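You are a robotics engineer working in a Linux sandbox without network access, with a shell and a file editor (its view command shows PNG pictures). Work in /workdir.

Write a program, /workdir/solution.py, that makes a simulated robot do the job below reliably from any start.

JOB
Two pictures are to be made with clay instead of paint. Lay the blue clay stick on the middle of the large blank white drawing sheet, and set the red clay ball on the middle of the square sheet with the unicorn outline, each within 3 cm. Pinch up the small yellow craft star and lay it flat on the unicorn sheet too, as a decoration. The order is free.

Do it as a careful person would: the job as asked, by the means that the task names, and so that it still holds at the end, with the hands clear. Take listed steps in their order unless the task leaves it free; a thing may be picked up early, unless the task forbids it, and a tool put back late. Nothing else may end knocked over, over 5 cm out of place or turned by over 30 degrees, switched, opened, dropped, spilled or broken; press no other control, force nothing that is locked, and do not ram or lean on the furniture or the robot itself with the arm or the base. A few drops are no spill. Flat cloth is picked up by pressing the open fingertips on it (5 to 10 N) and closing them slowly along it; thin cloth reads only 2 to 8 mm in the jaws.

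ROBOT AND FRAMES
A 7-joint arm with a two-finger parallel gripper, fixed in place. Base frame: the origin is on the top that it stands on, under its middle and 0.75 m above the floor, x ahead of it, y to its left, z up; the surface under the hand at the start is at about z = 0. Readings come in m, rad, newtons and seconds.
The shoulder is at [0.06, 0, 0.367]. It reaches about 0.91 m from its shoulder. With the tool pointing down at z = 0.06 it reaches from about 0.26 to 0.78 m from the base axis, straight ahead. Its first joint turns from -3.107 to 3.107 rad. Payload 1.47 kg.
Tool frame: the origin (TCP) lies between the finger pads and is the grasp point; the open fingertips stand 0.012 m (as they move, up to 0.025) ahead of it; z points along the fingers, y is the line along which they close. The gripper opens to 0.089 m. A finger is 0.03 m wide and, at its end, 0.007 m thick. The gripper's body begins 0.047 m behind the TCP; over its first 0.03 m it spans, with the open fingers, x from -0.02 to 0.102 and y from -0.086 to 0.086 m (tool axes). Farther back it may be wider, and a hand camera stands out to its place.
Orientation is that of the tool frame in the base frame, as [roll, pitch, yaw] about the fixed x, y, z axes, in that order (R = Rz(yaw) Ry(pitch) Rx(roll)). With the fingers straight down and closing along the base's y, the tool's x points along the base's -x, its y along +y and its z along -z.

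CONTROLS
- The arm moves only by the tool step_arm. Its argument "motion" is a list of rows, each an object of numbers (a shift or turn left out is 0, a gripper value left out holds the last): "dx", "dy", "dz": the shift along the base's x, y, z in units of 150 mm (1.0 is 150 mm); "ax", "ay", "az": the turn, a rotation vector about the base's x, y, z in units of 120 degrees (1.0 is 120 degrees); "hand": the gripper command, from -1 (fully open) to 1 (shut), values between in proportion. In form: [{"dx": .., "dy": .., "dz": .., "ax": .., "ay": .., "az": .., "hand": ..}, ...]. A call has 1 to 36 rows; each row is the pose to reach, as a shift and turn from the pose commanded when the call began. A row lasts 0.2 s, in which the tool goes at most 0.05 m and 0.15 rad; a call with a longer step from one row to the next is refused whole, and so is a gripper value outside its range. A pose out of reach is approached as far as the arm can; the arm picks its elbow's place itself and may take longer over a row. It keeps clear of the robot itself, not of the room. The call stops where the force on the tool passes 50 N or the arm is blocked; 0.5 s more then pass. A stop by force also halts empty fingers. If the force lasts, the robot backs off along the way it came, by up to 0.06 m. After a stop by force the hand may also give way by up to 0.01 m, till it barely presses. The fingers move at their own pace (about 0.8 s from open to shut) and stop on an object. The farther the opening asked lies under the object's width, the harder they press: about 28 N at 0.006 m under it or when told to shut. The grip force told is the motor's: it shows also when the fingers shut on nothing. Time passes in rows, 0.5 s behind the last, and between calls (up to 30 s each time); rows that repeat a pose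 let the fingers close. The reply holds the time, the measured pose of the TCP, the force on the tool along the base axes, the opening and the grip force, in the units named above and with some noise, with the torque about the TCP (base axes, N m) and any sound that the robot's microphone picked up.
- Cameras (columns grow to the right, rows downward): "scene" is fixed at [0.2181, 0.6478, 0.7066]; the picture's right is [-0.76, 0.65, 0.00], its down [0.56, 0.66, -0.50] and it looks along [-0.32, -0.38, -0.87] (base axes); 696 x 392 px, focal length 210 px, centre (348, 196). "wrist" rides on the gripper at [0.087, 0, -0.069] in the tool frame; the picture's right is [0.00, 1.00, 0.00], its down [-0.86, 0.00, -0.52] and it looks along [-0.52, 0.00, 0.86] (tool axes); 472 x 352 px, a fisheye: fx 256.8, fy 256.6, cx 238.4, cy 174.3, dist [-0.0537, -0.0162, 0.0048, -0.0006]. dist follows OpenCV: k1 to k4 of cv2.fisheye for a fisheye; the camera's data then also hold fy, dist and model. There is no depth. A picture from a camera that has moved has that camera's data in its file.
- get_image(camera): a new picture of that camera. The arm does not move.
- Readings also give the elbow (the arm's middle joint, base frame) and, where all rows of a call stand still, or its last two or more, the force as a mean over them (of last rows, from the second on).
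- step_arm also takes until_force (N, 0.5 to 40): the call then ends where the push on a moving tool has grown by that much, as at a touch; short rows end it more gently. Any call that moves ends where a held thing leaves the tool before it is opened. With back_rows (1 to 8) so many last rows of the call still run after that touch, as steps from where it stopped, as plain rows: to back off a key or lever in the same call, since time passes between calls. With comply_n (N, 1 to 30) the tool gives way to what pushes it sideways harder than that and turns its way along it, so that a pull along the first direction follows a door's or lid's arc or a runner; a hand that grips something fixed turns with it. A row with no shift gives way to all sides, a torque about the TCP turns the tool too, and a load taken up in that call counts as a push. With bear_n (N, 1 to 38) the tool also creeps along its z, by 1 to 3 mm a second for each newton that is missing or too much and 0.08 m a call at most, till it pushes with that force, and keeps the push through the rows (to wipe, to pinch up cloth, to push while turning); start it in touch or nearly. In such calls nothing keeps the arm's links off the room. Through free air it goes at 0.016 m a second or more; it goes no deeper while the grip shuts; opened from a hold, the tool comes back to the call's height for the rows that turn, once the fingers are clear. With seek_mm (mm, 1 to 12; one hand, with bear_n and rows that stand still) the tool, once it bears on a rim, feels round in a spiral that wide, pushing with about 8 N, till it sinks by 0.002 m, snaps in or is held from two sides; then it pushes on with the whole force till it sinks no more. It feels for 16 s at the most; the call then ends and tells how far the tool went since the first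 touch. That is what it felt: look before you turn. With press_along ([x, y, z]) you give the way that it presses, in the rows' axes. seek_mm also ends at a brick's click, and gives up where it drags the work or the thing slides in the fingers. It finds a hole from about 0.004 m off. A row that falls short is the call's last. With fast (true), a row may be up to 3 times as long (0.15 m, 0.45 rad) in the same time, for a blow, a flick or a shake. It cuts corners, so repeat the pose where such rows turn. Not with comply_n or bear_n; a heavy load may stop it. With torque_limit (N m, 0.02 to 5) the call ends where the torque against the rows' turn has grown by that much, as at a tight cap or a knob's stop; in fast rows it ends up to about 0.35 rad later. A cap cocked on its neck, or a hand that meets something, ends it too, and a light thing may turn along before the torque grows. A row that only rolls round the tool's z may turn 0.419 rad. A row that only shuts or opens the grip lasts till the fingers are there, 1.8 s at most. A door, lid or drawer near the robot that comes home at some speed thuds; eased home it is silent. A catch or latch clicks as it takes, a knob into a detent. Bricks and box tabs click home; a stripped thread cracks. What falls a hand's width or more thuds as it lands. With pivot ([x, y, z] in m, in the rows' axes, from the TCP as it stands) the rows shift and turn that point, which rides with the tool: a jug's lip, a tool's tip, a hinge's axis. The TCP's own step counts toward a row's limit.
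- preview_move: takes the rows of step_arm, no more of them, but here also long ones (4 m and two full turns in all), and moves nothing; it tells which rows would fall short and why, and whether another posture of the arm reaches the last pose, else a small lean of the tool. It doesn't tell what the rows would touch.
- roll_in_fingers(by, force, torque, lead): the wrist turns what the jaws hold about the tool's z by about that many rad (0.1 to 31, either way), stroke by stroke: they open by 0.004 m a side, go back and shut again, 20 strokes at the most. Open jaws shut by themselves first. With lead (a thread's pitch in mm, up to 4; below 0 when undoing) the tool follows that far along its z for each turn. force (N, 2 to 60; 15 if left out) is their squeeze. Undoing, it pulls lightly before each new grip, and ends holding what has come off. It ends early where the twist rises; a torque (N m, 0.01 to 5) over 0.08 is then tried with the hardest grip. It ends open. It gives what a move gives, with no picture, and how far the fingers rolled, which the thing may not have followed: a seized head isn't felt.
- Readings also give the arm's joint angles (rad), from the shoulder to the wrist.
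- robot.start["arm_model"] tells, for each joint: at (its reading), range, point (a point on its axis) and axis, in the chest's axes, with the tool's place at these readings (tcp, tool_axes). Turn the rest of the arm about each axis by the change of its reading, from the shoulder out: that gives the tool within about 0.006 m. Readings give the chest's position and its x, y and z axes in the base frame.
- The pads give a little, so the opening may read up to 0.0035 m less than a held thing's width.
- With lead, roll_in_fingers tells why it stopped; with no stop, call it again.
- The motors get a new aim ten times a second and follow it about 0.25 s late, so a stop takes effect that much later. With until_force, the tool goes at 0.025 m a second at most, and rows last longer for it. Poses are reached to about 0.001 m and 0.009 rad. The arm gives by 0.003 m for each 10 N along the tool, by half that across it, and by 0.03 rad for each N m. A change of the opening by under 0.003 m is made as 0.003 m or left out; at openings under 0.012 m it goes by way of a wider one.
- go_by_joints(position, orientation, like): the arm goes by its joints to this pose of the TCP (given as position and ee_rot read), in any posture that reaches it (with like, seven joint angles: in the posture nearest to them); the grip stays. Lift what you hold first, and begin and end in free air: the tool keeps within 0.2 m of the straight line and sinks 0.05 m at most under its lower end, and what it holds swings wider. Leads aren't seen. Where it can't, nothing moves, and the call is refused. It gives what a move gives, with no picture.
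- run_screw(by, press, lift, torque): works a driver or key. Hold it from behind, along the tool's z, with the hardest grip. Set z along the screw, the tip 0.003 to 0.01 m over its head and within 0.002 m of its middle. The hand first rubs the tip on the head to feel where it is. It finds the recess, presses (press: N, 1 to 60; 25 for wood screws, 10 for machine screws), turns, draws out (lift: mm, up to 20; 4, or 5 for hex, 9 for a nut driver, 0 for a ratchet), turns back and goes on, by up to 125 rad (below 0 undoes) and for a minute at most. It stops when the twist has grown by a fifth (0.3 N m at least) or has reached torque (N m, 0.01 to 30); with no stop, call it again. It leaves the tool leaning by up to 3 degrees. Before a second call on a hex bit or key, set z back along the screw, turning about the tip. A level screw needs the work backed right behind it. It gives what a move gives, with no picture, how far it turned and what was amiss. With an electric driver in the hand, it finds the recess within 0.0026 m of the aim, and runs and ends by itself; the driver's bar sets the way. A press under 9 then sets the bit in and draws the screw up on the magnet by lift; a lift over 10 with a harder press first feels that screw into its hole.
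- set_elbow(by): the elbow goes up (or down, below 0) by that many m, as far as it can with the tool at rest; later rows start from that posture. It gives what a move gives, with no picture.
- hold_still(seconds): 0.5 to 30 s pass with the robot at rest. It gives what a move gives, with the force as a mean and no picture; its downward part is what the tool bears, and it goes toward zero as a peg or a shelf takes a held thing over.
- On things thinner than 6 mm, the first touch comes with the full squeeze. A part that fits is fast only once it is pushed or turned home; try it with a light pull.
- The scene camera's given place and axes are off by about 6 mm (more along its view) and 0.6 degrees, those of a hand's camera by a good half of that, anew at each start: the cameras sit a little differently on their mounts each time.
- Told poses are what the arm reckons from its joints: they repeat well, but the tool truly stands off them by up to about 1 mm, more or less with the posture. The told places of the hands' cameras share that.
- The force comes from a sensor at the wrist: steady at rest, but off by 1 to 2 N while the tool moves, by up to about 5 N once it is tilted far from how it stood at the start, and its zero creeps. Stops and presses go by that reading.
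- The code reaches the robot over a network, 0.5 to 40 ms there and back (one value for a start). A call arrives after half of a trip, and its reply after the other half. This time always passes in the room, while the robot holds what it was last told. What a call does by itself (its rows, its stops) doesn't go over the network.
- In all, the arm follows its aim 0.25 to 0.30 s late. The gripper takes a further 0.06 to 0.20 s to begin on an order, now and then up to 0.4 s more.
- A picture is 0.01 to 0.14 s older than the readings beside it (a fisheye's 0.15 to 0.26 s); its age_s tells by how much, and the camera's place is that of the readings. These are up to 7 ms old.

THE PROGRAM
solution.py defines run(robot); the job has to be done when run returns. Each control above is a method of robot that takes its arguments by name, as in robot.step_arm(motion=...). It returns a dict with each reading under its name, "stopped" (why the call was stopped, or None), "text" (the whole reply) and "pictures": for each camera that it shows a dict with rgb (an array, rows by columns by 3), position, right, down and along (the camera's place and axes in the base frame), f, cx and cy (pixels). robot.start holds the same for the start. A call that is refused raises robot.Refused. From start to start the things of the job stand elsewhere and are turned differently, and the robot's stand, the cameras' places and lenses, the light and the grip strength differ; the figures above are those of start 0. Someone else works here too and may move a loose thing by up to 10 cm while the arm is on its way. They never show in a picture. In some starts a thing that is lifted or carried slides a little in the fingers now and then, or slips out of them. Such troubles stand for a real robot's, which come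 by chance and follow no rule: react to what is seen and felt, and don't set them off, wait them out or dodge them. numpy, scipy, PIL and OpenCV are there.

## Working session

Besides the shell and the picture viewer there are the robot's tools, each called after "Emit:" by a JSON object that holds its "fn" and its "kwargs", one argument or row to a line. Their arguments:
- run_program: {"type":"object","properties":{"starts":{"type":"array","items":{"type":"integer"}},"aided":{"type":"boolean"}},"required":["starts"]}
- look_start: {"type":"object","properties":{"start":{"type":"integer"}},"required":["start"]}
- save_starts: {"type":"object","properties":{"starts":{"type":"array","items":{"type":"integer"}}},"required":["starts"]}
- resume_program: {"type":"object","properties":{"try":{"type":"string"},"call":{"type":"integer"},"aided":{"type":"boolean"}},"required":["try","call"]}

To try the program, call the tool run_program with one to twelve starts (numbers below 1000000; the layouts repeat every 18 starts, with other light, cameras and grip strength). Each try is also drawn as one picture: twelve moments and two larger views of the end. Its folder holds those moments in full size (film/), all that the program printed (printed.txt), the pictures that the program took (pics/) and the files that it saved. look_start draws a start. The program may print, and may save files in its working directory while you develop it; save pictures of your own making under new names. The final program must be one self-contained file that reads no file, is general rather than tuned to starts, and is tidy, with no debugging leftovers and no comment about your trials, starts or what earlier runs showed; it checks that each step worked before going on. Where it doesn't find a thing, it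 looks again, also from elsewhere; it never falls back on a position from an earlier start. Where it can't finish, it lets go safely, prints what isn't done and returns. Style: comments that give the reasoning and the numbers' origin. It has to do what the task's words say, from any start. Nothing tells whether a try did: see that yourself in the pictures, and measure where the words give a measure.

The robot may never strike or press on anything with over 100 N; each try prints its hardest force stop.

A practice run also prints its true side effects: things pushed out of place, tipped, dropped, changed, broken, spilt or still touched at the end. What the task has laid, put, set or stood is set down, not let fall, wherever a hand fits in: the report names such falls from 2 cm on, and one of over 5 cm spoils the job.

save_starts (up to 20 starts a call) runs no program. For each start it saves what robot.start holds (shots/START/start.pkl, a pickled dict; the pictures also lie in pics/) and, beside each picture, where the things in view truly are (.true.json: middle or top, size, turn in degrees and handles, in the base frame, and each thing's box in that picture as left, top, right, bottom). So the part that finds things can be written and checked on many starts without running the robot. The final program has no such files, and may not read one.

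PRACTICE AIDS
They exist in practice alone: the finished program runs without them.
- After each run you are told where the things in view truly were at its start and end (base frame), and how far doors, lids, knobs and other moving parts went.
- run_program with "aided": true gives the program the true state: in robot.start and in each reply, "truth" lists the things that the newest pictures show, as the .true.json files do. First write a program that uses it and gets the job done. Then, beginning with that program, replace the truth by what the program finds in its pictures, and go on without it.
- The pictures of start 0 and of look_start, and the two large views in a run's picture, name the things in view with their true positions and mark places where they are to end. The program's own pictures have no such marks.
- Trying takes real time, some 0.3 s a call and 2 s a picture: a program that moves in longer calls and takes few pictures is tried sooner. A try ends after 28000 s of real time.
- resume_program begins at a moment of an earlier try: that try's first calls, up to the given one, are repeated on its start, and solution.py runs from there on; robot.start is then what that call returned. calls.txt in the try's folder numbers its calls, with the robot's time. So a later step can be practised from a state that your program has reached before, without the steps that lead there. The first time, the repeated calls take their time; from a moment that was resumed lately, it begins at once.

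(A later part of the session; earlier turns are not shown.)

```bash
cd /workdir && wc -l solution.py && cat solution.py | sed -n 1,420p
```

```text
789 solution.py
"""Make two clay pictures: the blue stick goes on the blank sheet, the red ball
and the yellow star on the unicorn sheet.

Everything is measured with the wrist camera on the table plane (z = 0). The
things are told by colour, size and shape. The sheets are white on a white
table, so several views are laid over each other and a rectangle is fitted to
the faint edges. Each thing is carried low and set down by touch, and the work
is looked over and put right until a whole round finds nothing amiss.
"""
from collections import namedtuple

import cv2
import numpy as np
from scipy import ndimage
from scipy.optimize import least_squares
from scipy.spatial.transform import Rotation

# Hue in degrees and least saturation, with the table taken as white. Sizes in
# m; area is what the thing covers, middle the height of its outline.
Thing = namedtuple("Thing", "name hue sat length width area middle clay")
STICK = Thing("blue clay stick", 222, 0.45, 0.070, 0.020, 1500e-6, 0.0045, True)
BALL = Thing("red clay ball", 356, 0.45, 0.019, 0.018, 270e-6, 0.0085, True)
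STAR = Thing("yellow craft star", 60, 0.26, 0.024, 0.023, 270e-6, 0.0020, False)

# The drawing sheet is A4; the unicorn is printed on a square of the same width.
Paper = namedtuple("Paper", "name size printed")
BLANK = Paper("drawing sheet", (0.297, 0.210), False)
UNICORN = Paper("unicorn sheet", (0.210, 0.210), True)

# The star goes before the ball, so that it cannot be in the way in the middle.
JOB = ((BLANK, (STICK,)), (UNICORN, (STAR, BALL)))
CLAY_OFF = 0.018   # of the 3 cm allowed, the rest is kept for errors of measuring
STAR_OUT = 0.050   # from the middle: room for the fingers that bring the ball
STAR_OFF = 0.080   # up to here all of the star is on the sheet, with 1 cm to spare

Sighting = namedtuple("Sighting", "xy angle outline misfit")
Sheet = namedtuple("Sheet", "xy angle sides score")

# The hand, from the robot's data sheet.
FULL_OPEN = 0.089
TIP_AHEAD = 0.025  # fingertips ahead of the TCP when nearly shut
OPEN_TIPS = np.array([[0.015, -0.0485, 0.0125],   # the edges of the open fingertips
                      [0.015, 0.0485, 0.0125]])   # that face the camera (tool axes)
REACH = (0.25, 0.78)
AJAR = 0.036       # 5 mm to spare on each side of the widest thing, the star

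# Heights of the TCP.
SWEEP_Z = 0.26     # well above cups and plants
TRAVEL_Z = 0.15
HOVER_Z = 0.09
LOW_Z = TIP_AHEAD + 0.027   # clears erasers and clay, yet a slip is only a short fall

# Passes of the search as (radius, bearings in degrees). A view spans about 50
# degrees of bearing, so steps of 30 also show what the fingers hide in one.
SWEEPS = ((0.50, (0, 30, 60, 90)), (0.58, (75, 45, 15, -15)),
          (0.50, (-30, -60, -90)), (0.38, (-30, 0, 30, 60, 90)))


def unit(angle):
    return np.array([np.cos(angle), np.sin(angle)])


def wrap(angle, period=2 * np.pi):
    return (angle + period / 2) % period - period / 2


def bearing(xy):
    return np.arctan2(xy[1], xy[0])


def distance(a, b):
    return float(np.hypot(a[0] - b[0], a[1] - b[1]))


def in_reach(xy):
    return REACH[0] <= np.hypot(*xy) <= REACH[1]


def disc(radius):
    return cv2.getStructuringElement(cv2.MORPH_ELLIPSE, (2 * radius + 1,) * 2)


def grow(mask, radius):
    return cv2.dilate(mask.astype(np.uint8), disc(radius)) > 0


def shrink(mask, radius):
    return ~grow(~mask, radius)


def blur(image, sigma):
    return cv2.GaussianBlur(image.astype(np.float32), (0, 0), sigma)


# ---------------------------------------------------------------- one picture

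class View:
    """A picture of the fisheye wrist camera, with its geometry and colours."""

    def __init__(self, picture, mount_error):
        self.cam = picture
        self.axes = np.array([picture[k] for k in ("right", "down", "along")], float)
        self.told = np.array(picture["position"], float)
        self.origin = self.told + mount_error @ self.axes
        self.rgb = picture["rgb"].astype(np.float32)
        height = self.rgb.shape[0]
        rows, cols = np.indices(self.rgb.shape[:2])
        # The lens's dark rim and the gripper's body (lowest 15 %) show no table.
        self.inside = np.hypot(cols - picture["cx"], rows - picture["cy"]) < 0.92 * picture["f"]
        self.inside &= (rows > 1) & (rows < 0.85 * height)
        self.inside &= (cols > 1) & (cols < cols.max() - 1)

        # The table fills much of each view and is its whitest part: dividing by
        # its colour takes out exposure and colour cast.
        soft = blur(self.rgb, 0.7)
        darkest = soft.min(2)
        low, high = np.percentile(darkest[self.inside], [60, 85])
        self.white = np.median(soft[self.inside & (darkest >= low) & (darkest <= high)], axis=0)
        balanced = (soft / np.maximum(self.white, 1)).astype(np.float32)
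        self.hue, self.sat, self.val = cv2.split(cv2.cvtColor(balanced, cv2.COLOR_RGB2HSV))
        self.pale = (self.sat < 0.14) & (self.val > 0.6)

        # The fingers are the black shapes that rise from the gripper's body.
        black = (self.val < 0.5) & (self.sat < 0.45) & (rows > 0.55 * height)
        _, labels = cv2.connectedComponents(grow(shrink(black, 2), 2).astype(np.uint8))
        roots = np.unique(labels[int(0.84 * height)])
        self.fingers = np.isin(labels, roots[roots > 0])
        self.clear = self.inside & ~grow(self.fingers, 2)

    def bend(self, theta):
        """OpenCV's fisheye model: angle off the axis to radius in the picture."""
        return theta * np.polyval([*self.cam["dist"][::-1], 1.0], theta ** 2)

    def pixels(self, points):
        x, y, z = np.moveaxis((points - self.origin) @ self.axes.T, -1, 0)
        r = np.hypot(x, y) + 1e-9
        scale = self.bend(np.minimum(np.arctan2(r, z), 1.4)) / r
        return (self.cam["cx"] + self.cam["f"] * x * scale,
                self.cam["cy"] + self.cam["fy"] * y * scale)

    def on_plane(self, u, v, z):
        """Where the rays through these pixels meet the level plane at height z."""
        x = (u - self.cam["cx"]) / self.cam["f"]
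        y = (v - self.cam["cy"]) / self.cam["fy"]
        r = np.hypot(x, y) + 1e-9
        thetas = np.linspace(0, 1.4, 300)
        scale = np.tan(np.interp(r, self.bend(thetas), thetas)) / r
        rays = np.stack([x * scale, y * scale, np.ones_like(r)], -1) @ self.axes
        drop = np.minimum(rays[..., 2:], -1e-3)
        return self.origin[:2] + rays[..., :2] * (z - self.origin[2]) / drop

    def colour_of(self, thing):
        return (np.abs(wrap(self.hue - thing.hue, 360)) < 16) & (self.sat > thing.sat) & (self.val > 0.12)

    def mount_error(self, position, rotation):
        """The shift of the camera (its own axes) that puts the fully open
        fingertips where this picture shows them, or None. The mount is off by
        some 3 mm, which is most of the room around the star."""
        middle = int(self.cam["cx"])
        seen = []
        for first, last in ((0, middle), (middle, None)):
            v, u = np.nonzero(self.fingers[:, first:last])
            if len(v) < 500:
                return None
            top = np.sort(v)[8]   # the tip is 12 px wide: its first full row
            seen.append([first + u[v <= top + 4].mean(), top - 0.5])
        tips = position + OPEN_TIPS @ rotation.T + self.origin - self.told

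        def miss(shift):
            return (np.stack(self.pixels(tips - shift @ self.axes), 1) - seen).ravel()

        fit = least_squares(miss, np.zeros(3), x_scale=1e-3)
        # A dark thing behind a finger makes for a poor fit or an absurd shift.
        return fit.x if np.abs(fit.fun).max() < 3 and np.linalg.norm(fit.x) < 0.016 else None

    def sightings(self, thing):
        """The wholly visible blobs on the table that could be this thing."""
        count, labels, stats, _ = cv2.connectedComponentsWithStats(self.colour_of(thing).astype(np.uint8))
        blobs = (labels == k for k in range(1, count) if 10 <= stats[k, cv2.CC_STAT_AREA] <= 15000)
        found = (self.measure(blob, thing) for blob in blobs if self.clear[blob].all())
        return [s for s in found if s is not None]

    def measure(self, blob, thing):
        v, u = np.nonzero(blob)
        points = self.on_plane(u, v, thing.middle)
        steps = [self.on_plane(u + 1, v, thing.middle) - points, self.on_plane(u, v + 1, thing.middle) - points]
        areas = np.abs(np.linalg.det(np.stack(steps, -1)))
        pixel = np.sqrt(areas.mean())
        if not 0.4 < areas.sum() / thing.area < 1.8 or pixel > 0.004:
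            return None
        xy = np.average(points, axis=0, weights=areas)
        outline = points - xy
        width, length = np.sort(cv2.minAreaRect((outline * 1000).astype(np.float32))[1]) / 1000 + pixel
        slack = 0.005 + 3 * pixel   # blur and visible flanks add to a thing seen from afar
        if abs(length - thing.length) > slack + 0.1 * thing.length or abs(width - thing.width) > slack:
            return None
        # The fifth complex moment is about 0.65 of its bound for a five-pointed
        # star and nil for a ball; that shows once a point is some pixels wide.
        z = outline @ [1, 1j]
        fifth = np.sum(areas * z ** 5)
        starry = abs(fifth) / np.sum(areas * np.abs(z) ** 5)
        if pixel < 0.0015 and (starry > 0.3) != (thing is STAR):
            return None
        angle = np.angle(fifth) / 5 if thing is STAR else np.angle(np.sum(areas * z ** 2)) / 2
        # Look-alikes lie in a dish, a paint box or on a board, not on bare white.
        bare = self.pale[grow(blob, 6) & ~grow(blob, 3)].mean()
        misfit = abs(np.log(areas.sum() / thing.area)) + 2 * (1 - bare) + pixel / 0.005
        return Sighting(xy, angle, outline, misfit)

    def shows_between_pads(self, thing, position):
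        """Whether the thing's colour fills the gap at the fingertips."""
        u, v = self.pixels(position - [0, 0, TIP_AHEAD - thing.middle])
        rows, cols = np.indices(self.inside.shape)
        return self.colour_of(thing)[np.hypot(cols - u, rows - v) < 16].mean() > 0.3

    def crowding(self, sighting, yaw):
        """The share of the ground under the fingers, for a grasp at this yaw,
        that is taken up by other things."""
        x, y = np.meshgrid(np.linspace(-0.020, 0.020, 15), np.linspace(AJAR / 2, AJAR / 2 + 0.018, 7))
        x, y = np.append(x, x), np.append(y, -y)
        ground = sighting.xy + np.outer(x, unit(yaw)) + np.outer(y, unit(yaw + np.pi / 2))
        u, v = self.pixels(np.column_stack([ground, np.full(len(x), 0.006)]))
        other = self.clear & ((self.sat > 0.15) | shrink(self.val < 0.4, 3))
        return ndimage.map_coordinates(other.astype(np.float32), [v, u], order=1).mean()


# ----------------------------------------------------------- finding the sheets

class Plan:
    """Several views laid over each other on a square grid on the table."""

    def __init__(self, centre, half, cell):
        self.cell = cell
        steps = np.arange(-int(half / cell), int(half / cell) + 1) * cell
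        x, y = np.meshgrid(centre[0] + steps, centre[1] + steps)
        self.points = np.dstack([x, y, np.zeros_like(x)])
        # Weighted sums over the views.
        self.slope = np.zeros(x.shape + (2,), np.float32)
        self.plain, self.seen, self.clutter, self.ink = np.zeros((4,) + x.shape, np.float32)

    def cells(self, length):
        return int(round(length / self.cell))

    def add(self, view):
        u, v = (a.astype(np.float32) for a in view.pixels(self.points))

        def lay(image):
            return cv2.remap(image.astype(np.float32), u, v, cv2.INTER_LINEAR)

        # A view counts by its pixels to a 2 mm square, as they average out grain.
        (uy, ux), (vy, vx) = np.gradient(u), np.gradient(v)
        trust = np.minimum(np.abs(ux * vy - uy * vx) * (0.002 / self.cell) ** 2, 2.0)
        trust *= lay(view.clear) > 0.99

        # Blue is left out: it is the first channel to burn out on this table.
        grey = blur(view.rgb[..., :2].mean(2) / view.white[:2].mean(), 0.6) + 1e-3
        wiped = cv2.morphologyEx(grey, cv2.MORPH_CLOSE, disc(3))   # thin lines gone
        ink = (grey < 0.85 * wiped) & (wiped > 0.7) & ~grow(view.sat > 0.3, 3)
        # The floor is pale too, but grained. Shrinking takes off the halo that
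        # this measure leaves around every edge.
        grain = np.sqrt(blur((blur(np.log(wiped), 1.5) - blur(np.log(wiped), 4)) ** 2, 4))
        clutter = shrink(grain > 0.006, 12) | (~view.pale & ~grow(ink, 1))
        # Paper is 2 to 4 % brighter than the table, so a steeper slope is
        # another thing's edge. Burnt-out white tells nothing about edges.
        steep = np.hypot(*np.gradient(blur(grey, 1.0))) > 0.022
        plain = view.clear & ~grow(steep | clutter, 3)
        burnt = blur(view.rgb[..., :2].min(2) >= 252, 2.0)
        weight = trust * shrink(lay(plain) > 0.99, 1) * (1.02 - lay(burnt) ** 2)

        dy, dx = np.gradient(lay(np.log(blur(grey, 0.7))))
        self.slope += np.dstack([dx, dy]) * weight[..., None]
        self.plain += weight
        self.seen += trust
        self.clutter += trust * lay(clutter)
        self.ink += trust * lay(grow(ink, 1))

    def share(self, total):
        return total / (self.seen + 0.05)

    def edge_strength(self, slope, known, length):
        """For upright lines of this length: how clearly the brightness steps
        up across them, from -1 to 1 (a step of 2 % all along)."""
        piece = (1, self.cells(0.015) | 1)
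        slope, known = cv2.blur(slope, piece), cv2.blur(known, piece)

        def across(image, sigma):
            return cv2.GaussianBlur(image, (0, 1), sigma / self.cell)

        # An edge is sharp; the slope of a shadow also lies beside the line.
        shading = across(slope, 0.009) / (across(known, 0.009) + 0.05)
        peak = across(slope, 0.0025) - across(known, 0.0025) * shading
        step = peak * 0.010 / self.cell   # these filters spread a step over 10 mm
        return cv2.blur(np.clip(step / 0.02, -1, 1), (1, self.cells(length - 0.02) | 1),
                        borderType=cv2.BORDER_CONSTANT)

    def fit(self, paper, count, apart):
        """The best few places for this paper, at least `apart` from each other."""
        size = self.seen.shape[0]
        known = self.plain / (self.plain + 0.1)
        slope = self.slope / (self.plain[..., None] + 0.1)
        inked = grow(self.share(self.ink) > 0.3, self.cells(0.005)).astype(np.float32)
        unfit = self.share(self.clutter) + 0.5 * (1 - self.share(self.seen))
        long, short = paper.size
        inner = (self.cells(long - 0.03) | 1, self.cells(short - 0.03) | 1)
        best = np.full((size, size, 6), -9.0, np.float32)   # score, angle, four sides

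        for angle in np.radians(np.arange(0, 90 if long == short else 180, 2)):
            matrix = cv2.getRotationMatrix2D((size // 2, size // 2), np.degrees(angle), 1)

            def turned(image):
                return cv2.warpAffine(image.astype(np.float32), matrix, (size, size))

            ends = self.edge_strength(turned(slope @ unit(angle)), turned(known), short)
            flanks = self.edge_strength(turned(slope @ unit(angle + np.pi / 2)).T, turned(known).T, long).T
            a, b = self.cells(long / 2), self.cells(short / 2)
            sides = np.dstack([np.roll(ends, a, 1), -np.roll(ends, -a, 1),
                               np.roll(flanks, b, 0), -np.roll(flanks, -b, 0)])
            # The root makes four faint sides worth more than two strong ones.
            score = (np.sign(sides) * (np.sqrt(np.abs(sides) + 0.04) - 0.2)).sum(2)
            # The things of the job may cover some 6 % of a sheet, a printed
            # outline with its margin 20 % or more.
            score -= 8 * np.maximum(cv2.blur(turned(unfit), inner) - 0.06, 0)
            ink = cv2.blur(turned(inked), inner)
            score -= 10 * np.maximum(0.15 - ink if paper.printed else ink - 0.02, 0)

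            def back(image, outside):
                return cv2.warpAffine(image, matrix, (size, size), borderValue=outside,
                                      flags=cv2.WARP_INVERSE_MAP | cv2.INTER_NEAREST)

            here = np.dstack([back(score, -9), np.full_like(score, angle), back(sides, 0)])
            better = here[..., 0] > best[..., 0]
            best[better] = here[better]

        sheets = []
        for _ in range(count):
            cell = np.unravel_index(np.argmax(best[..., 0]), (size, size))
            xy = self.points[cell][:2]
            sheets.append(Sheet(xy, float(best[cell][1]), best[cell][2:].copy(), float(best[cell][0])))
            best[np.linalg.norm(self.points[..., :2] - xy, axis=2) < apart, 0] = -9
        return sheets

    def has_figure(self, sheet):
        """Whether the print on this square encloses a body over 2 cm thick, as
        the unicorn's outline does and the rainbow's open arcs do not."""
        offsets = self.points[..., :2] - sheet.xy
        along, across = offsets @ unit(sheet.angle), offsets @ unit(sheet.angle + np.pi / 2)
        on_sheet = np.maximum(np.abs(along), np.abs(across)) < UNICORN.size[0] / 2 - 0.005
        ink = self.share(self.ink) > 0.25
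        # A thing that lies on the line closes it as well.
        fence = grow((ink | (self.share(self.clutter) > 0.3)) & on_sheet, self.cells(0.004))
        body = ndimage.binary_fill_holes(fence) & ~grow(ink, self.cells(0.004))
        return bool(shrink(body, self.cells(0.010)).any())


# -------------------------------------------------------------------- the arm

def tool_rotation(yaw, tilt=0.0):
    """Fingers down, the camera's side towards yaw; tilt swings the tips that way."""
    return Rotation.from_euler("ZXY", [yaw, np.pi, tilt])


class Arm:
    """Moves in terms of (x, y, z, yaw, tilt). The yaw is kept near the bearing
    of the place: the camera is then on the far side, away from the robot's
    stand, and the last joint near the middle of its range."""

    def __init__(self, robot):
        self.robot = robot
        self.reading = robot.start
        self.aim = self.measured()

    @property
    def position(self):
        return np.array(self.reading["position"], float)

    @property
    def rotation(self):
        return Rotation.from_euler("xyz", self.reading["ee_rot"])

    def measured(self):
        x_axis = self.rotation.apply([1, 0, 0])
        return np.array([*self.position, bearing(x_axis), np.arcsin(x_axis[2])])

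    @staticmethod
    def hand(opening):
        return float(np.clip(1 - 2 * opening / FULL_OPEN, -1, 1))

    def move(self, xy=None, z=None, yaw=None, tilt=0.0, opening=None, pace=0.04, until_force=None):
        """Go there at up to `pace` m a row, in an arc around the robot's stand.
        Returns whether the tool got there."""
        goal = np.array([*(self.aim[:2] if xy is None else xy), self.aim[2] if z is None else z,
                         self.aim[3] if yaw is None else yaw, tilt])
        a, b = (np.array([np.hypot(*p[:2]), bearing(p), p[2], wrap(p[3] - bearing(p)), p[4]])
                for p in (self.aim, goal))
        d = b - a
        length = np.linalg.norm([d[0], d[1] * max(a[0], b[0]), d[2]])
        turn = np.hypot(d[1] + d[3], d[4])
        even = max(length / pace, turn / 0.13, 1e-6)   # a row may turn 0.15 rad
        if until_force is None:
            # Ease in and out; the peak of this profile is 1.5 times its mean.
            t = np.linspace(0, 1, int(np.ceil(1.5 * even)) + 1)[1:]
            shares = [*(t * t * (3 - 2 * t)), 1.0]
        else:
            shares = np.linspace(0, 1, int(np.ceil(even)) + 1)[1:]
        poses = [np.array([*(r * unit(phi)), h, phi + twist, lean])
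                 for r, phi, h, twist, lean in (a + s * d for s in shares)]
        for first in range(0, len(poses), 36):
            if not self.follow(poses[first:first + 36], opening, until_force):
                return False
        return True

    def follow(self, poses, opening, until_force):
        rows = []
        for pose in poses:
            turn = (tool_rotation(*pose[3:]) * tool_rotation(*self.aim[3:]).inv()).as_rotvec()
            values = [*((pose[:3] - self.aim[:3]) / 0.150), *(turn / np.radians(120))]
            rows.append(dict(zip(("dx", "dy", "dz", "ax", "ay", "az"), map(float, values))))
            if opening is not None:
                rows[-1]["hand"] = self.hand(opening)
        guard = {} if until_force is None else {"until_force": until_force}
```

```bash
cd /workdir && cat solution.py | sed -n 421,900p
```

```text
        self.reading = self.robot.step_arm(motion=rows, **guard)
        # Rows count from the commanded pose. That is the last aim, unless the
        # call was cut short or the tool is farther off than it may be.
        off = np.linalg.norm(self.position - poses[-1][:3])
        askew = (self.rotation * tool_rotation(*poses[-1][3:]).inv()).magnitude()
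        exact = not self.reading["stopped"] and off < 0.002 and askew < 0.02
        self.aim = poses[-1] if exact else self.measured()
        return off < 0.005 and askew < 0.08

    def travel(self, xy, z, yaw, tilt=0.0, opening=None):
        """With an empty hand: rise before a long way, and come down at its end."""
        if distance(xy, self.aim) > 0.06:
            if self.aim[2] < TRAVEL_Z - 0.01:
                self.move(z=TRAVEL_Z)
            if z < TRAVEL_Z:
                self.move(xy, TRAVEL_Z, yaw, tilt, opening)
        return self.move(xy, z, yaw, tilt, opening)

    def untwist(self):
        """With an empty hand: if the arm is wound up, go back to elbow up and
        a straight wrist, from where every yaw within 100 degrees is at hand."""
        q = self.reading["joint angles"]
        if abs(q[2]) < 1.2 and abs(q[4]) < 1.2 and abs(q[6]) < 2.2:
            return
        self.move(z=max(self.aim[2], SWEEP_Z + 0.04))   # the joint move may sag 5 cm
        phi = bearing(self.aim)
        try:
            self.reading = self.robot.go_by_joints(
                position=[*map(float, 0.48 * unit(phi)), float(self.aim[2])],
                orientation=[float(a) for a in tool_rotation(phi).as_euler("xyz")],
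                like=[float(phi), 0.0, 0.0, 2.2, 0.0, 1.0, 0.0])
        except self.robot.Refused:
            # Unwind the last joint by rolling: it counts clockwise from above.
            start = self.aim.copy()
            for part in (0.5, 1.0):
                turns = np.linspace(part - 0.5, part, 15)[1:] * q[6]
                self.follow([start + [0, 0, 0, t, 0] for t in turns], None, None)
        self.aim = self.measured()

    def grip(self, *openings):
        self.reading = self.robot.step_arm(motion=[{"hand": self.hand(w)} for w in openings])

    def pause(self, seconds):
        self.reading = self.robot.hold_still(seconds=seconds)

    def touch_down(self):
        """Sink till the fingertips, or what they hold, meet something. Returns
        whether that is the table. 2 N is about the sensor's error in motion,
        so a stop in mid-air is tried once more."""
        for _ in range(2):
            self.move(z=TIP_AHEAD - 0.005, pace=0.003, until_force=2.0)
            if self.position[2] < TIP_AHEAD + 0.003:
                return True
        return False


# -------------------------------------------------------------------- the job

class Job:
    def __init__(self, robot):
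        self.robot = robot
        self.arm = Arm(robot)
        self.mount_errors = []
        self.survey = []       # the views of the latest sweep
        self.last_seen = {}    # thing or paper: where it was last
        self.laid = set()      # things that the hand itself has set down
        self.done = set()      # things that the latest look found in place
        self.loaded = False

    # ---- looking

    def look(self):
        picture = self.robot.get_image(camera="wrist")["pictures"]["wrist"]
        known = self.mount_errors or [np.zeros(3)]
        view = View(picture, np.median(known, axis=0))
        if self.arm.reading["grip_width"] > FULL_OPEN - 0.001:
            error = view.mount_error(self.arm.position, self.arm.rotation.as_matrix())
            if error is not None:
                self.mount_errors.append(error)
                view.origin = view.told + np.median(self.mount_errors, axis=0) @ view.axes
        return view

    def look_over(self, xy, z, twist):
        """The camera looks back at the fingers, so the hand stands 3 cm beyond."""
        yaw = bearing(xy) + twist
        self.arm.travel(xy + 0.03 * unit(yaw), z, yaw, opening=FULL_OPEN)
        return self.look()

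    def sweep(self, radius, bearings):
        """Views from high up; the tilt lets them reach to the arm's limit."""
        self.arm.untwist()
        if self.arm.aim[2] < SWEEP_Z - 0.01:
            self.arm.move(z=SWEEP_Z)
        places = np.radians(bearings)
        if abs(places[-1] - bearing(self.arm.aim)) < abs(places[0] - bearing(self.arm.aim)):
            places = places[::-1]
        self.survey = []
        for phi in places:
            self.arm.move(radius * unit(phi), SWEEP_Z, phi, tilt=0.3, opening=FULL_OPEN)
            self.survey.append(self.look())

    def leads(self, target):
        """Places worth a close look: where the target was last, what the
        latest sweep suggests, then what new sweeps suggest."""
        if target in self.last_seen:
            yield self.last_seen[target]
        for sweep in (None,) * bool(self.survey) + SWEEPS:
            if sweep:
                self.sweep(*sweep)
            if isinstance(target, Paper):
                plan = Plan((0, 0), REACH[1] + 0.15, 0.004)
                for view in self.survey:
                    plan.add(view)
                # Burnt-out views leave only a blank space to go by: score 0.
                places = [s.xy for s in plan.fit(target, 5, 0.12) if s.score > -0.2]
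            else:
                seen = [s for view in self.survey for s in view.sightings(target)]
                places = [s.xy for s in sorted(seen, key=lambda s: s.misfit)]
            tried = []
            for xy in filter(in_reach, places):
                if len(tried) < 3 and all(distance(xy, other) > 0.05 for other in tried):
                    tried.append(xy)
                    yield xy

    def spot(self, view, thing, near):
        """The thing in this view, no farther from `near` than a nudge or a roll takes it."""
        seen = [s for s in view.sightings(thing) if distance(s.xy, near) < 0.2]
        if not seen:
            return None
        best = min(seen, key=lambda s: s.misfit + distance(s.xy, near) / 0.1)
        self.last_seen[thing] = best.xy
        return best

    def find_thing(self, thing):
        for xy in self.leads(thing):
            for twist in (0.0, 1.2, -1.2):
                sighting = self.spot(self.look_over(xy, TRAVEL_Z, twist), thing, xy)
                if sighting:
                    return sighting
        return None

    def find_sheet(self, paper):
        for xy in self.leads(paper):
            sheet, views = self.inspect(paper, xy)
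            if sheet:
                self.last_seen[paper] = sheet.xy
                return sheet, views
        return None, []

    def inspect(self, paper, xy):
        """Add views from round about till all four edges show and no other
        place comes close. Lower views hold more white, so the camera exposes
        them less, and the hand's shadow helps against burning out too."""
        self.arm.untwist()
        plan, views = Plan(xy, 0.34, 0.002), []
        for z, twist in ((TRAVEL_Z, 0.7), (TRAVEL_Z, -0.7), (0.10, -1.4), (0.10, 0.0),
                         (0.10, 1.4), (0.10, 0.7), (0.10, -0.7), (0.12, 0.0)):
            views.append(self.look_over(xy, z, twist))
            plan.add(views[-1])
            if len(views) < 2:
                continue
            sheet, rival = plan.fit(paper, 2, 0.025)
            lead = sheet.score - rival.score
            print("DEBUG sheet", paper.name, len(views), sheet.xy.round(3), sheet.sides.round(2), round(sheet.score, 2), round(lead, 2), paper.printed and plan.has_figure(sheet))
            if sheet.score < 0 or not in_reach(sheet.xy):
                return None, views
            if paper.printed and not plan.has_figure(sheet):
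                if len(views) > 2:
                    return None, views
                continue
            if sheet.sides.min() > 0.15 and lead > 0.3:
                return sheet, views
            xy = sheet.xy
        # Three clear sides also fix a sheet of known size.
        return (sheet if np.sort(sheet.sides)[1] > 0.15 and lead > 0.15 else None), views

    # ---- picking up

    def grasp_yaw(self, view, thing, sighting):
        """The stick is taken across its width, the star with two points on
        one pad and one on the other, the ball any way. Of these yaws, take
        one with free ground under the fingers and little twist in the wrist."""
        step, first = {STICK: (np.pi, sighting.angle),
                       STAR: (np.pi / 5, sighting.angle + np.pi / 2),
                       BALL: (np.pi / 12, bearing(sighting.xy))}[thing]
        ahead = bearing(sighting.xy)
        yaws = [yaw for yaw in first + np.arange(0, 2 * np.pi - 1e-6, step) if abs(wrap(yaw - ahead)) < 1.75]
        return min(yaws, key=lambda yaw: 20 * view.crowding(sighting, yaw) + abs(wrap(yaw - ahead)))

    def straddle(self, thing, sighting):
        """Bring the fingertips to the table on both sides of the thing, looking
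        at each stage, since it may be moved meanwhile. Returns the last
        sighting, or None if the thing has to be found anew."""
        arm = self.arm
        yaw, z = bearing(sighting.xy), HOVER_Z
        for _ in range(8):
            if not in_reach(sighting.xy):
                return None
            aimed = sighting.xy
            arm.travel(aimed, z, yaw, opening=AJAR)
            view = self.look()
            sighting = self.spot(view, thing, aimed)
            if sighting is None:
                return None
            shift = distance(sighting.xy, aimed)
            if z == LOW_Z and shift < 0.004:
                break
            # Come low only over a thing that has stayed where it was.
            z = LOW_Z if shift < 0.015 else HOVER_Z
            yaw = self.grasp_yaw(view, thing, sighting)
        else:
            return None
        arm.move(sighting.xy, TIP_AHEAD + 0.022)
        if arm.touch_down():
            sighting = self.spot(self.look(), thing, sighting.xy)
            print("DEBUG down", thing.name, arm.position, None if sighting is None else (sighting.xy - arm.position[:2]).round(4))
            if sighting and distance(sighting.xy, arm.position) < 0.007:
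                return sighting
        return None

    def close_on_clay(self, thing, sighting):
        """Asked for 1 mm less than a thing's width, the jaws press with 20 N and
        flatten clay. So feel for the width in 0.5 mm steps till they press
        with 1.2 N, some six times the stick's weight. Each step goes by way of
        a wider opening, as the jaws make no change under 3 mm."""
        self.arm.move(z=self.arm.position[2] + 0.0015)   # the tips come out as they close
        width = np.ptp(sighting.outline @ unit(self.arm.aim[3] + np.pi / 2))
        for opening in np.arange(max(width, thing.width) + 0.0015, 0.6 * thing.width, -0.0005):
            self.arm.grip(opening + 0.004, opening)
            if self.arm.reading["grip_force"] > 1.0:
                self.arm.pause(1.0)   # clay yields a little at first
                print("DEBUG grip", round(width, 4), round(opening, 4), self.arm.reading["grip_width"], self.arm.reading["grip_force"])
                if self.arm.reading["grip_force"] > 1.2:
                    return True
        return False

    def close_on_star(self):
        """Its points are only about 1 mm thick, so the tips stay on the table.
        They stop near 24 mm on the star and go on to the 20 mm asked without it."""
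        self.arm.grip(0.029, 0.020)
        print("DEBUG star", self.arm.reading["grip_width"], self.arm.reading["grip_force"], self.arm.reading["force"])
        return self.arm.reading["grip_force"] > 5 and self.arm.reading["grip_width"] > 0.021

    def holds(self, thing):
        """The grip force tells, but a light one may fade: then look."""
        if self.arm.reading["grip_force"] > 0.8:
            return True
        return thing.clay and self.look().shows_between_pads(thing, self.arm.position)

    # ---- setting down

    def let_go(self):
        """Open only once the hand is down, then rise straight up."""
        down = self.arm.touch_down()
        self.arm.grip(AJAR)
        self.loaded = False
        self.arm.move(z=HOVER_Z, pace=0.02)
        return down

    def goal(self, thing, sheet):
        """The middle, or for the star a place beside it: the nearest one that
        the ball is not lying on."""
        if thing is not STAR:
            return sheet.xy
        places = [sheet.xy + STAR_OUT * unit(sheet.angle + k * np.pi / 4) for k in range(8)]
        ball = self.last_seen.get(BALL)
        free = [p for p in places if ball is None or distance(p, ball) > 0.045]
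        return min(free, key=lambda p: distance(p, self.arm.position))

    def bring(self, thing, sighting, sheet):
        """One try at taking the thing to its place. Returns whether it was set down."""
        arm = self.arm
        sighting = self.straddle(thing, sighting)
        if sighting is None:
            print(f"The {thing.name} is not where the hand went; looking again.")
            arm.move(z=max(arm.aim[2], HOVER_Z), pace=0.02)
            return False
        self.loaded = True
        if not (self.close_on_clay(thing, sighting) if thing.clay else self.close_on_star()):
            print(f"No hold on the {thing.name}; trying again.")
            self.let_go()
            return False

        goal = self.goal(thing, sheet)
        yaw = bearing(goal) + wrap(arm.aim[3] - bearing(arm.aim))
        for stage in (dict(z=LOW_Z, pace=0.01), dict(xy=goal, z=LOW_Z, yaw=yaw, pace=0.03)):
            arrived = arm.move(**stage)
            print("DEBUG carry", arrived, arm.reading["stopped"], arm.reading["grip_width"], arm.reading["grip_force"], arm.reading["joint angles"])
            self.last_seen[thing] = arm.position[:2]
            if not self.holds(thing):
                print(f"The {thing.name} slipped out; looking for it.")
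                self.loaded = False
                arm.move(z=HOVER_Z)
                return False
            if not arrived and not arm.move(**stage):
                print(f"The hand was held up with the {thing.name}; setting it down.")
                self.let_go()
                return False
        self.arm.touch_down()
        held = self.holds(thing)
        print("DEBUG set", arm.position, arm.reading["force"], arm.reading["grip_force"], arm.reading["stopped"])
        return self.let_go() and held

    # ---- the whole

    def in_place(self, thing, sighting, sheet):
        off = distance(sighting.xy, sheet.xy)
        if thing is STAR:   # the ball needs the middle
            return thing in self.laid and 0.03 < off < STAR_OFF
        return thing in self.laid and off < CLAY_OFF

    def attend(self, paper, things):
        """Look the sheet over and bring what is not in place. Returns whether all was."""
        self.done -= set(things)
        sheet, views = self.find_sheet(paper)
        if sheet is None:
            print(f"The {paper.name} was not found.")
            return False
        for thing in things:
            for view in views:
                sighting = self.spot(view, thing, self.last_seen.get(thing, sheet.xy))
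                if sighting and self.in_place(thing, sighting, sheet):
                    self.done.add(thing)
                elif sighting:
                    self.done.discard(thing)
        missing = [thing for thing in things if thing not in self.done]
        for thing in missing:
            self.deliver(thing, sheet)
        return not missing

    def deliver(self, thing, sheet):
        for _ in range(6):
            self.arm.untwist()
            sighting = self.find_thing(thing)
            if sighting is None:
                print(f"The {thing.name} was not found.")
                return
            if self.in_place(thing, sighting, sheet):
                return
            self.laid.discard(thing)
            if self.bring(thing, sighting, sheet):
                self.laid.add(thing)

    def work(self):
        """A round with nothing to put right ends the work."""
        self.sweep(*SWEEPS[0])
        for _ in range(5):
            if all([self.attend(paper, things) for paper, things in JOB]):
                return

    def withdraw(self):
        if self.loaded:
            self.let_go()
        self.arm.move(z=max(self.arm.aim[2], 0.20))


def run(robot):
    job = Job(robot)
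    for step in (job.work, job.withdraw):
        try:
            step()
        except robot.Refused as refusal:
            print(f"The robot refused a call: {refusal}")
    for paper, things in JOB:
        for thing in things:
            if thing in job.done:
                print(f"Done: the {thing.name} is on the {paper.name}.")
            else:
                print(f"Not done: the {thing.name} was not seen in place on the {paper.name}.")
```

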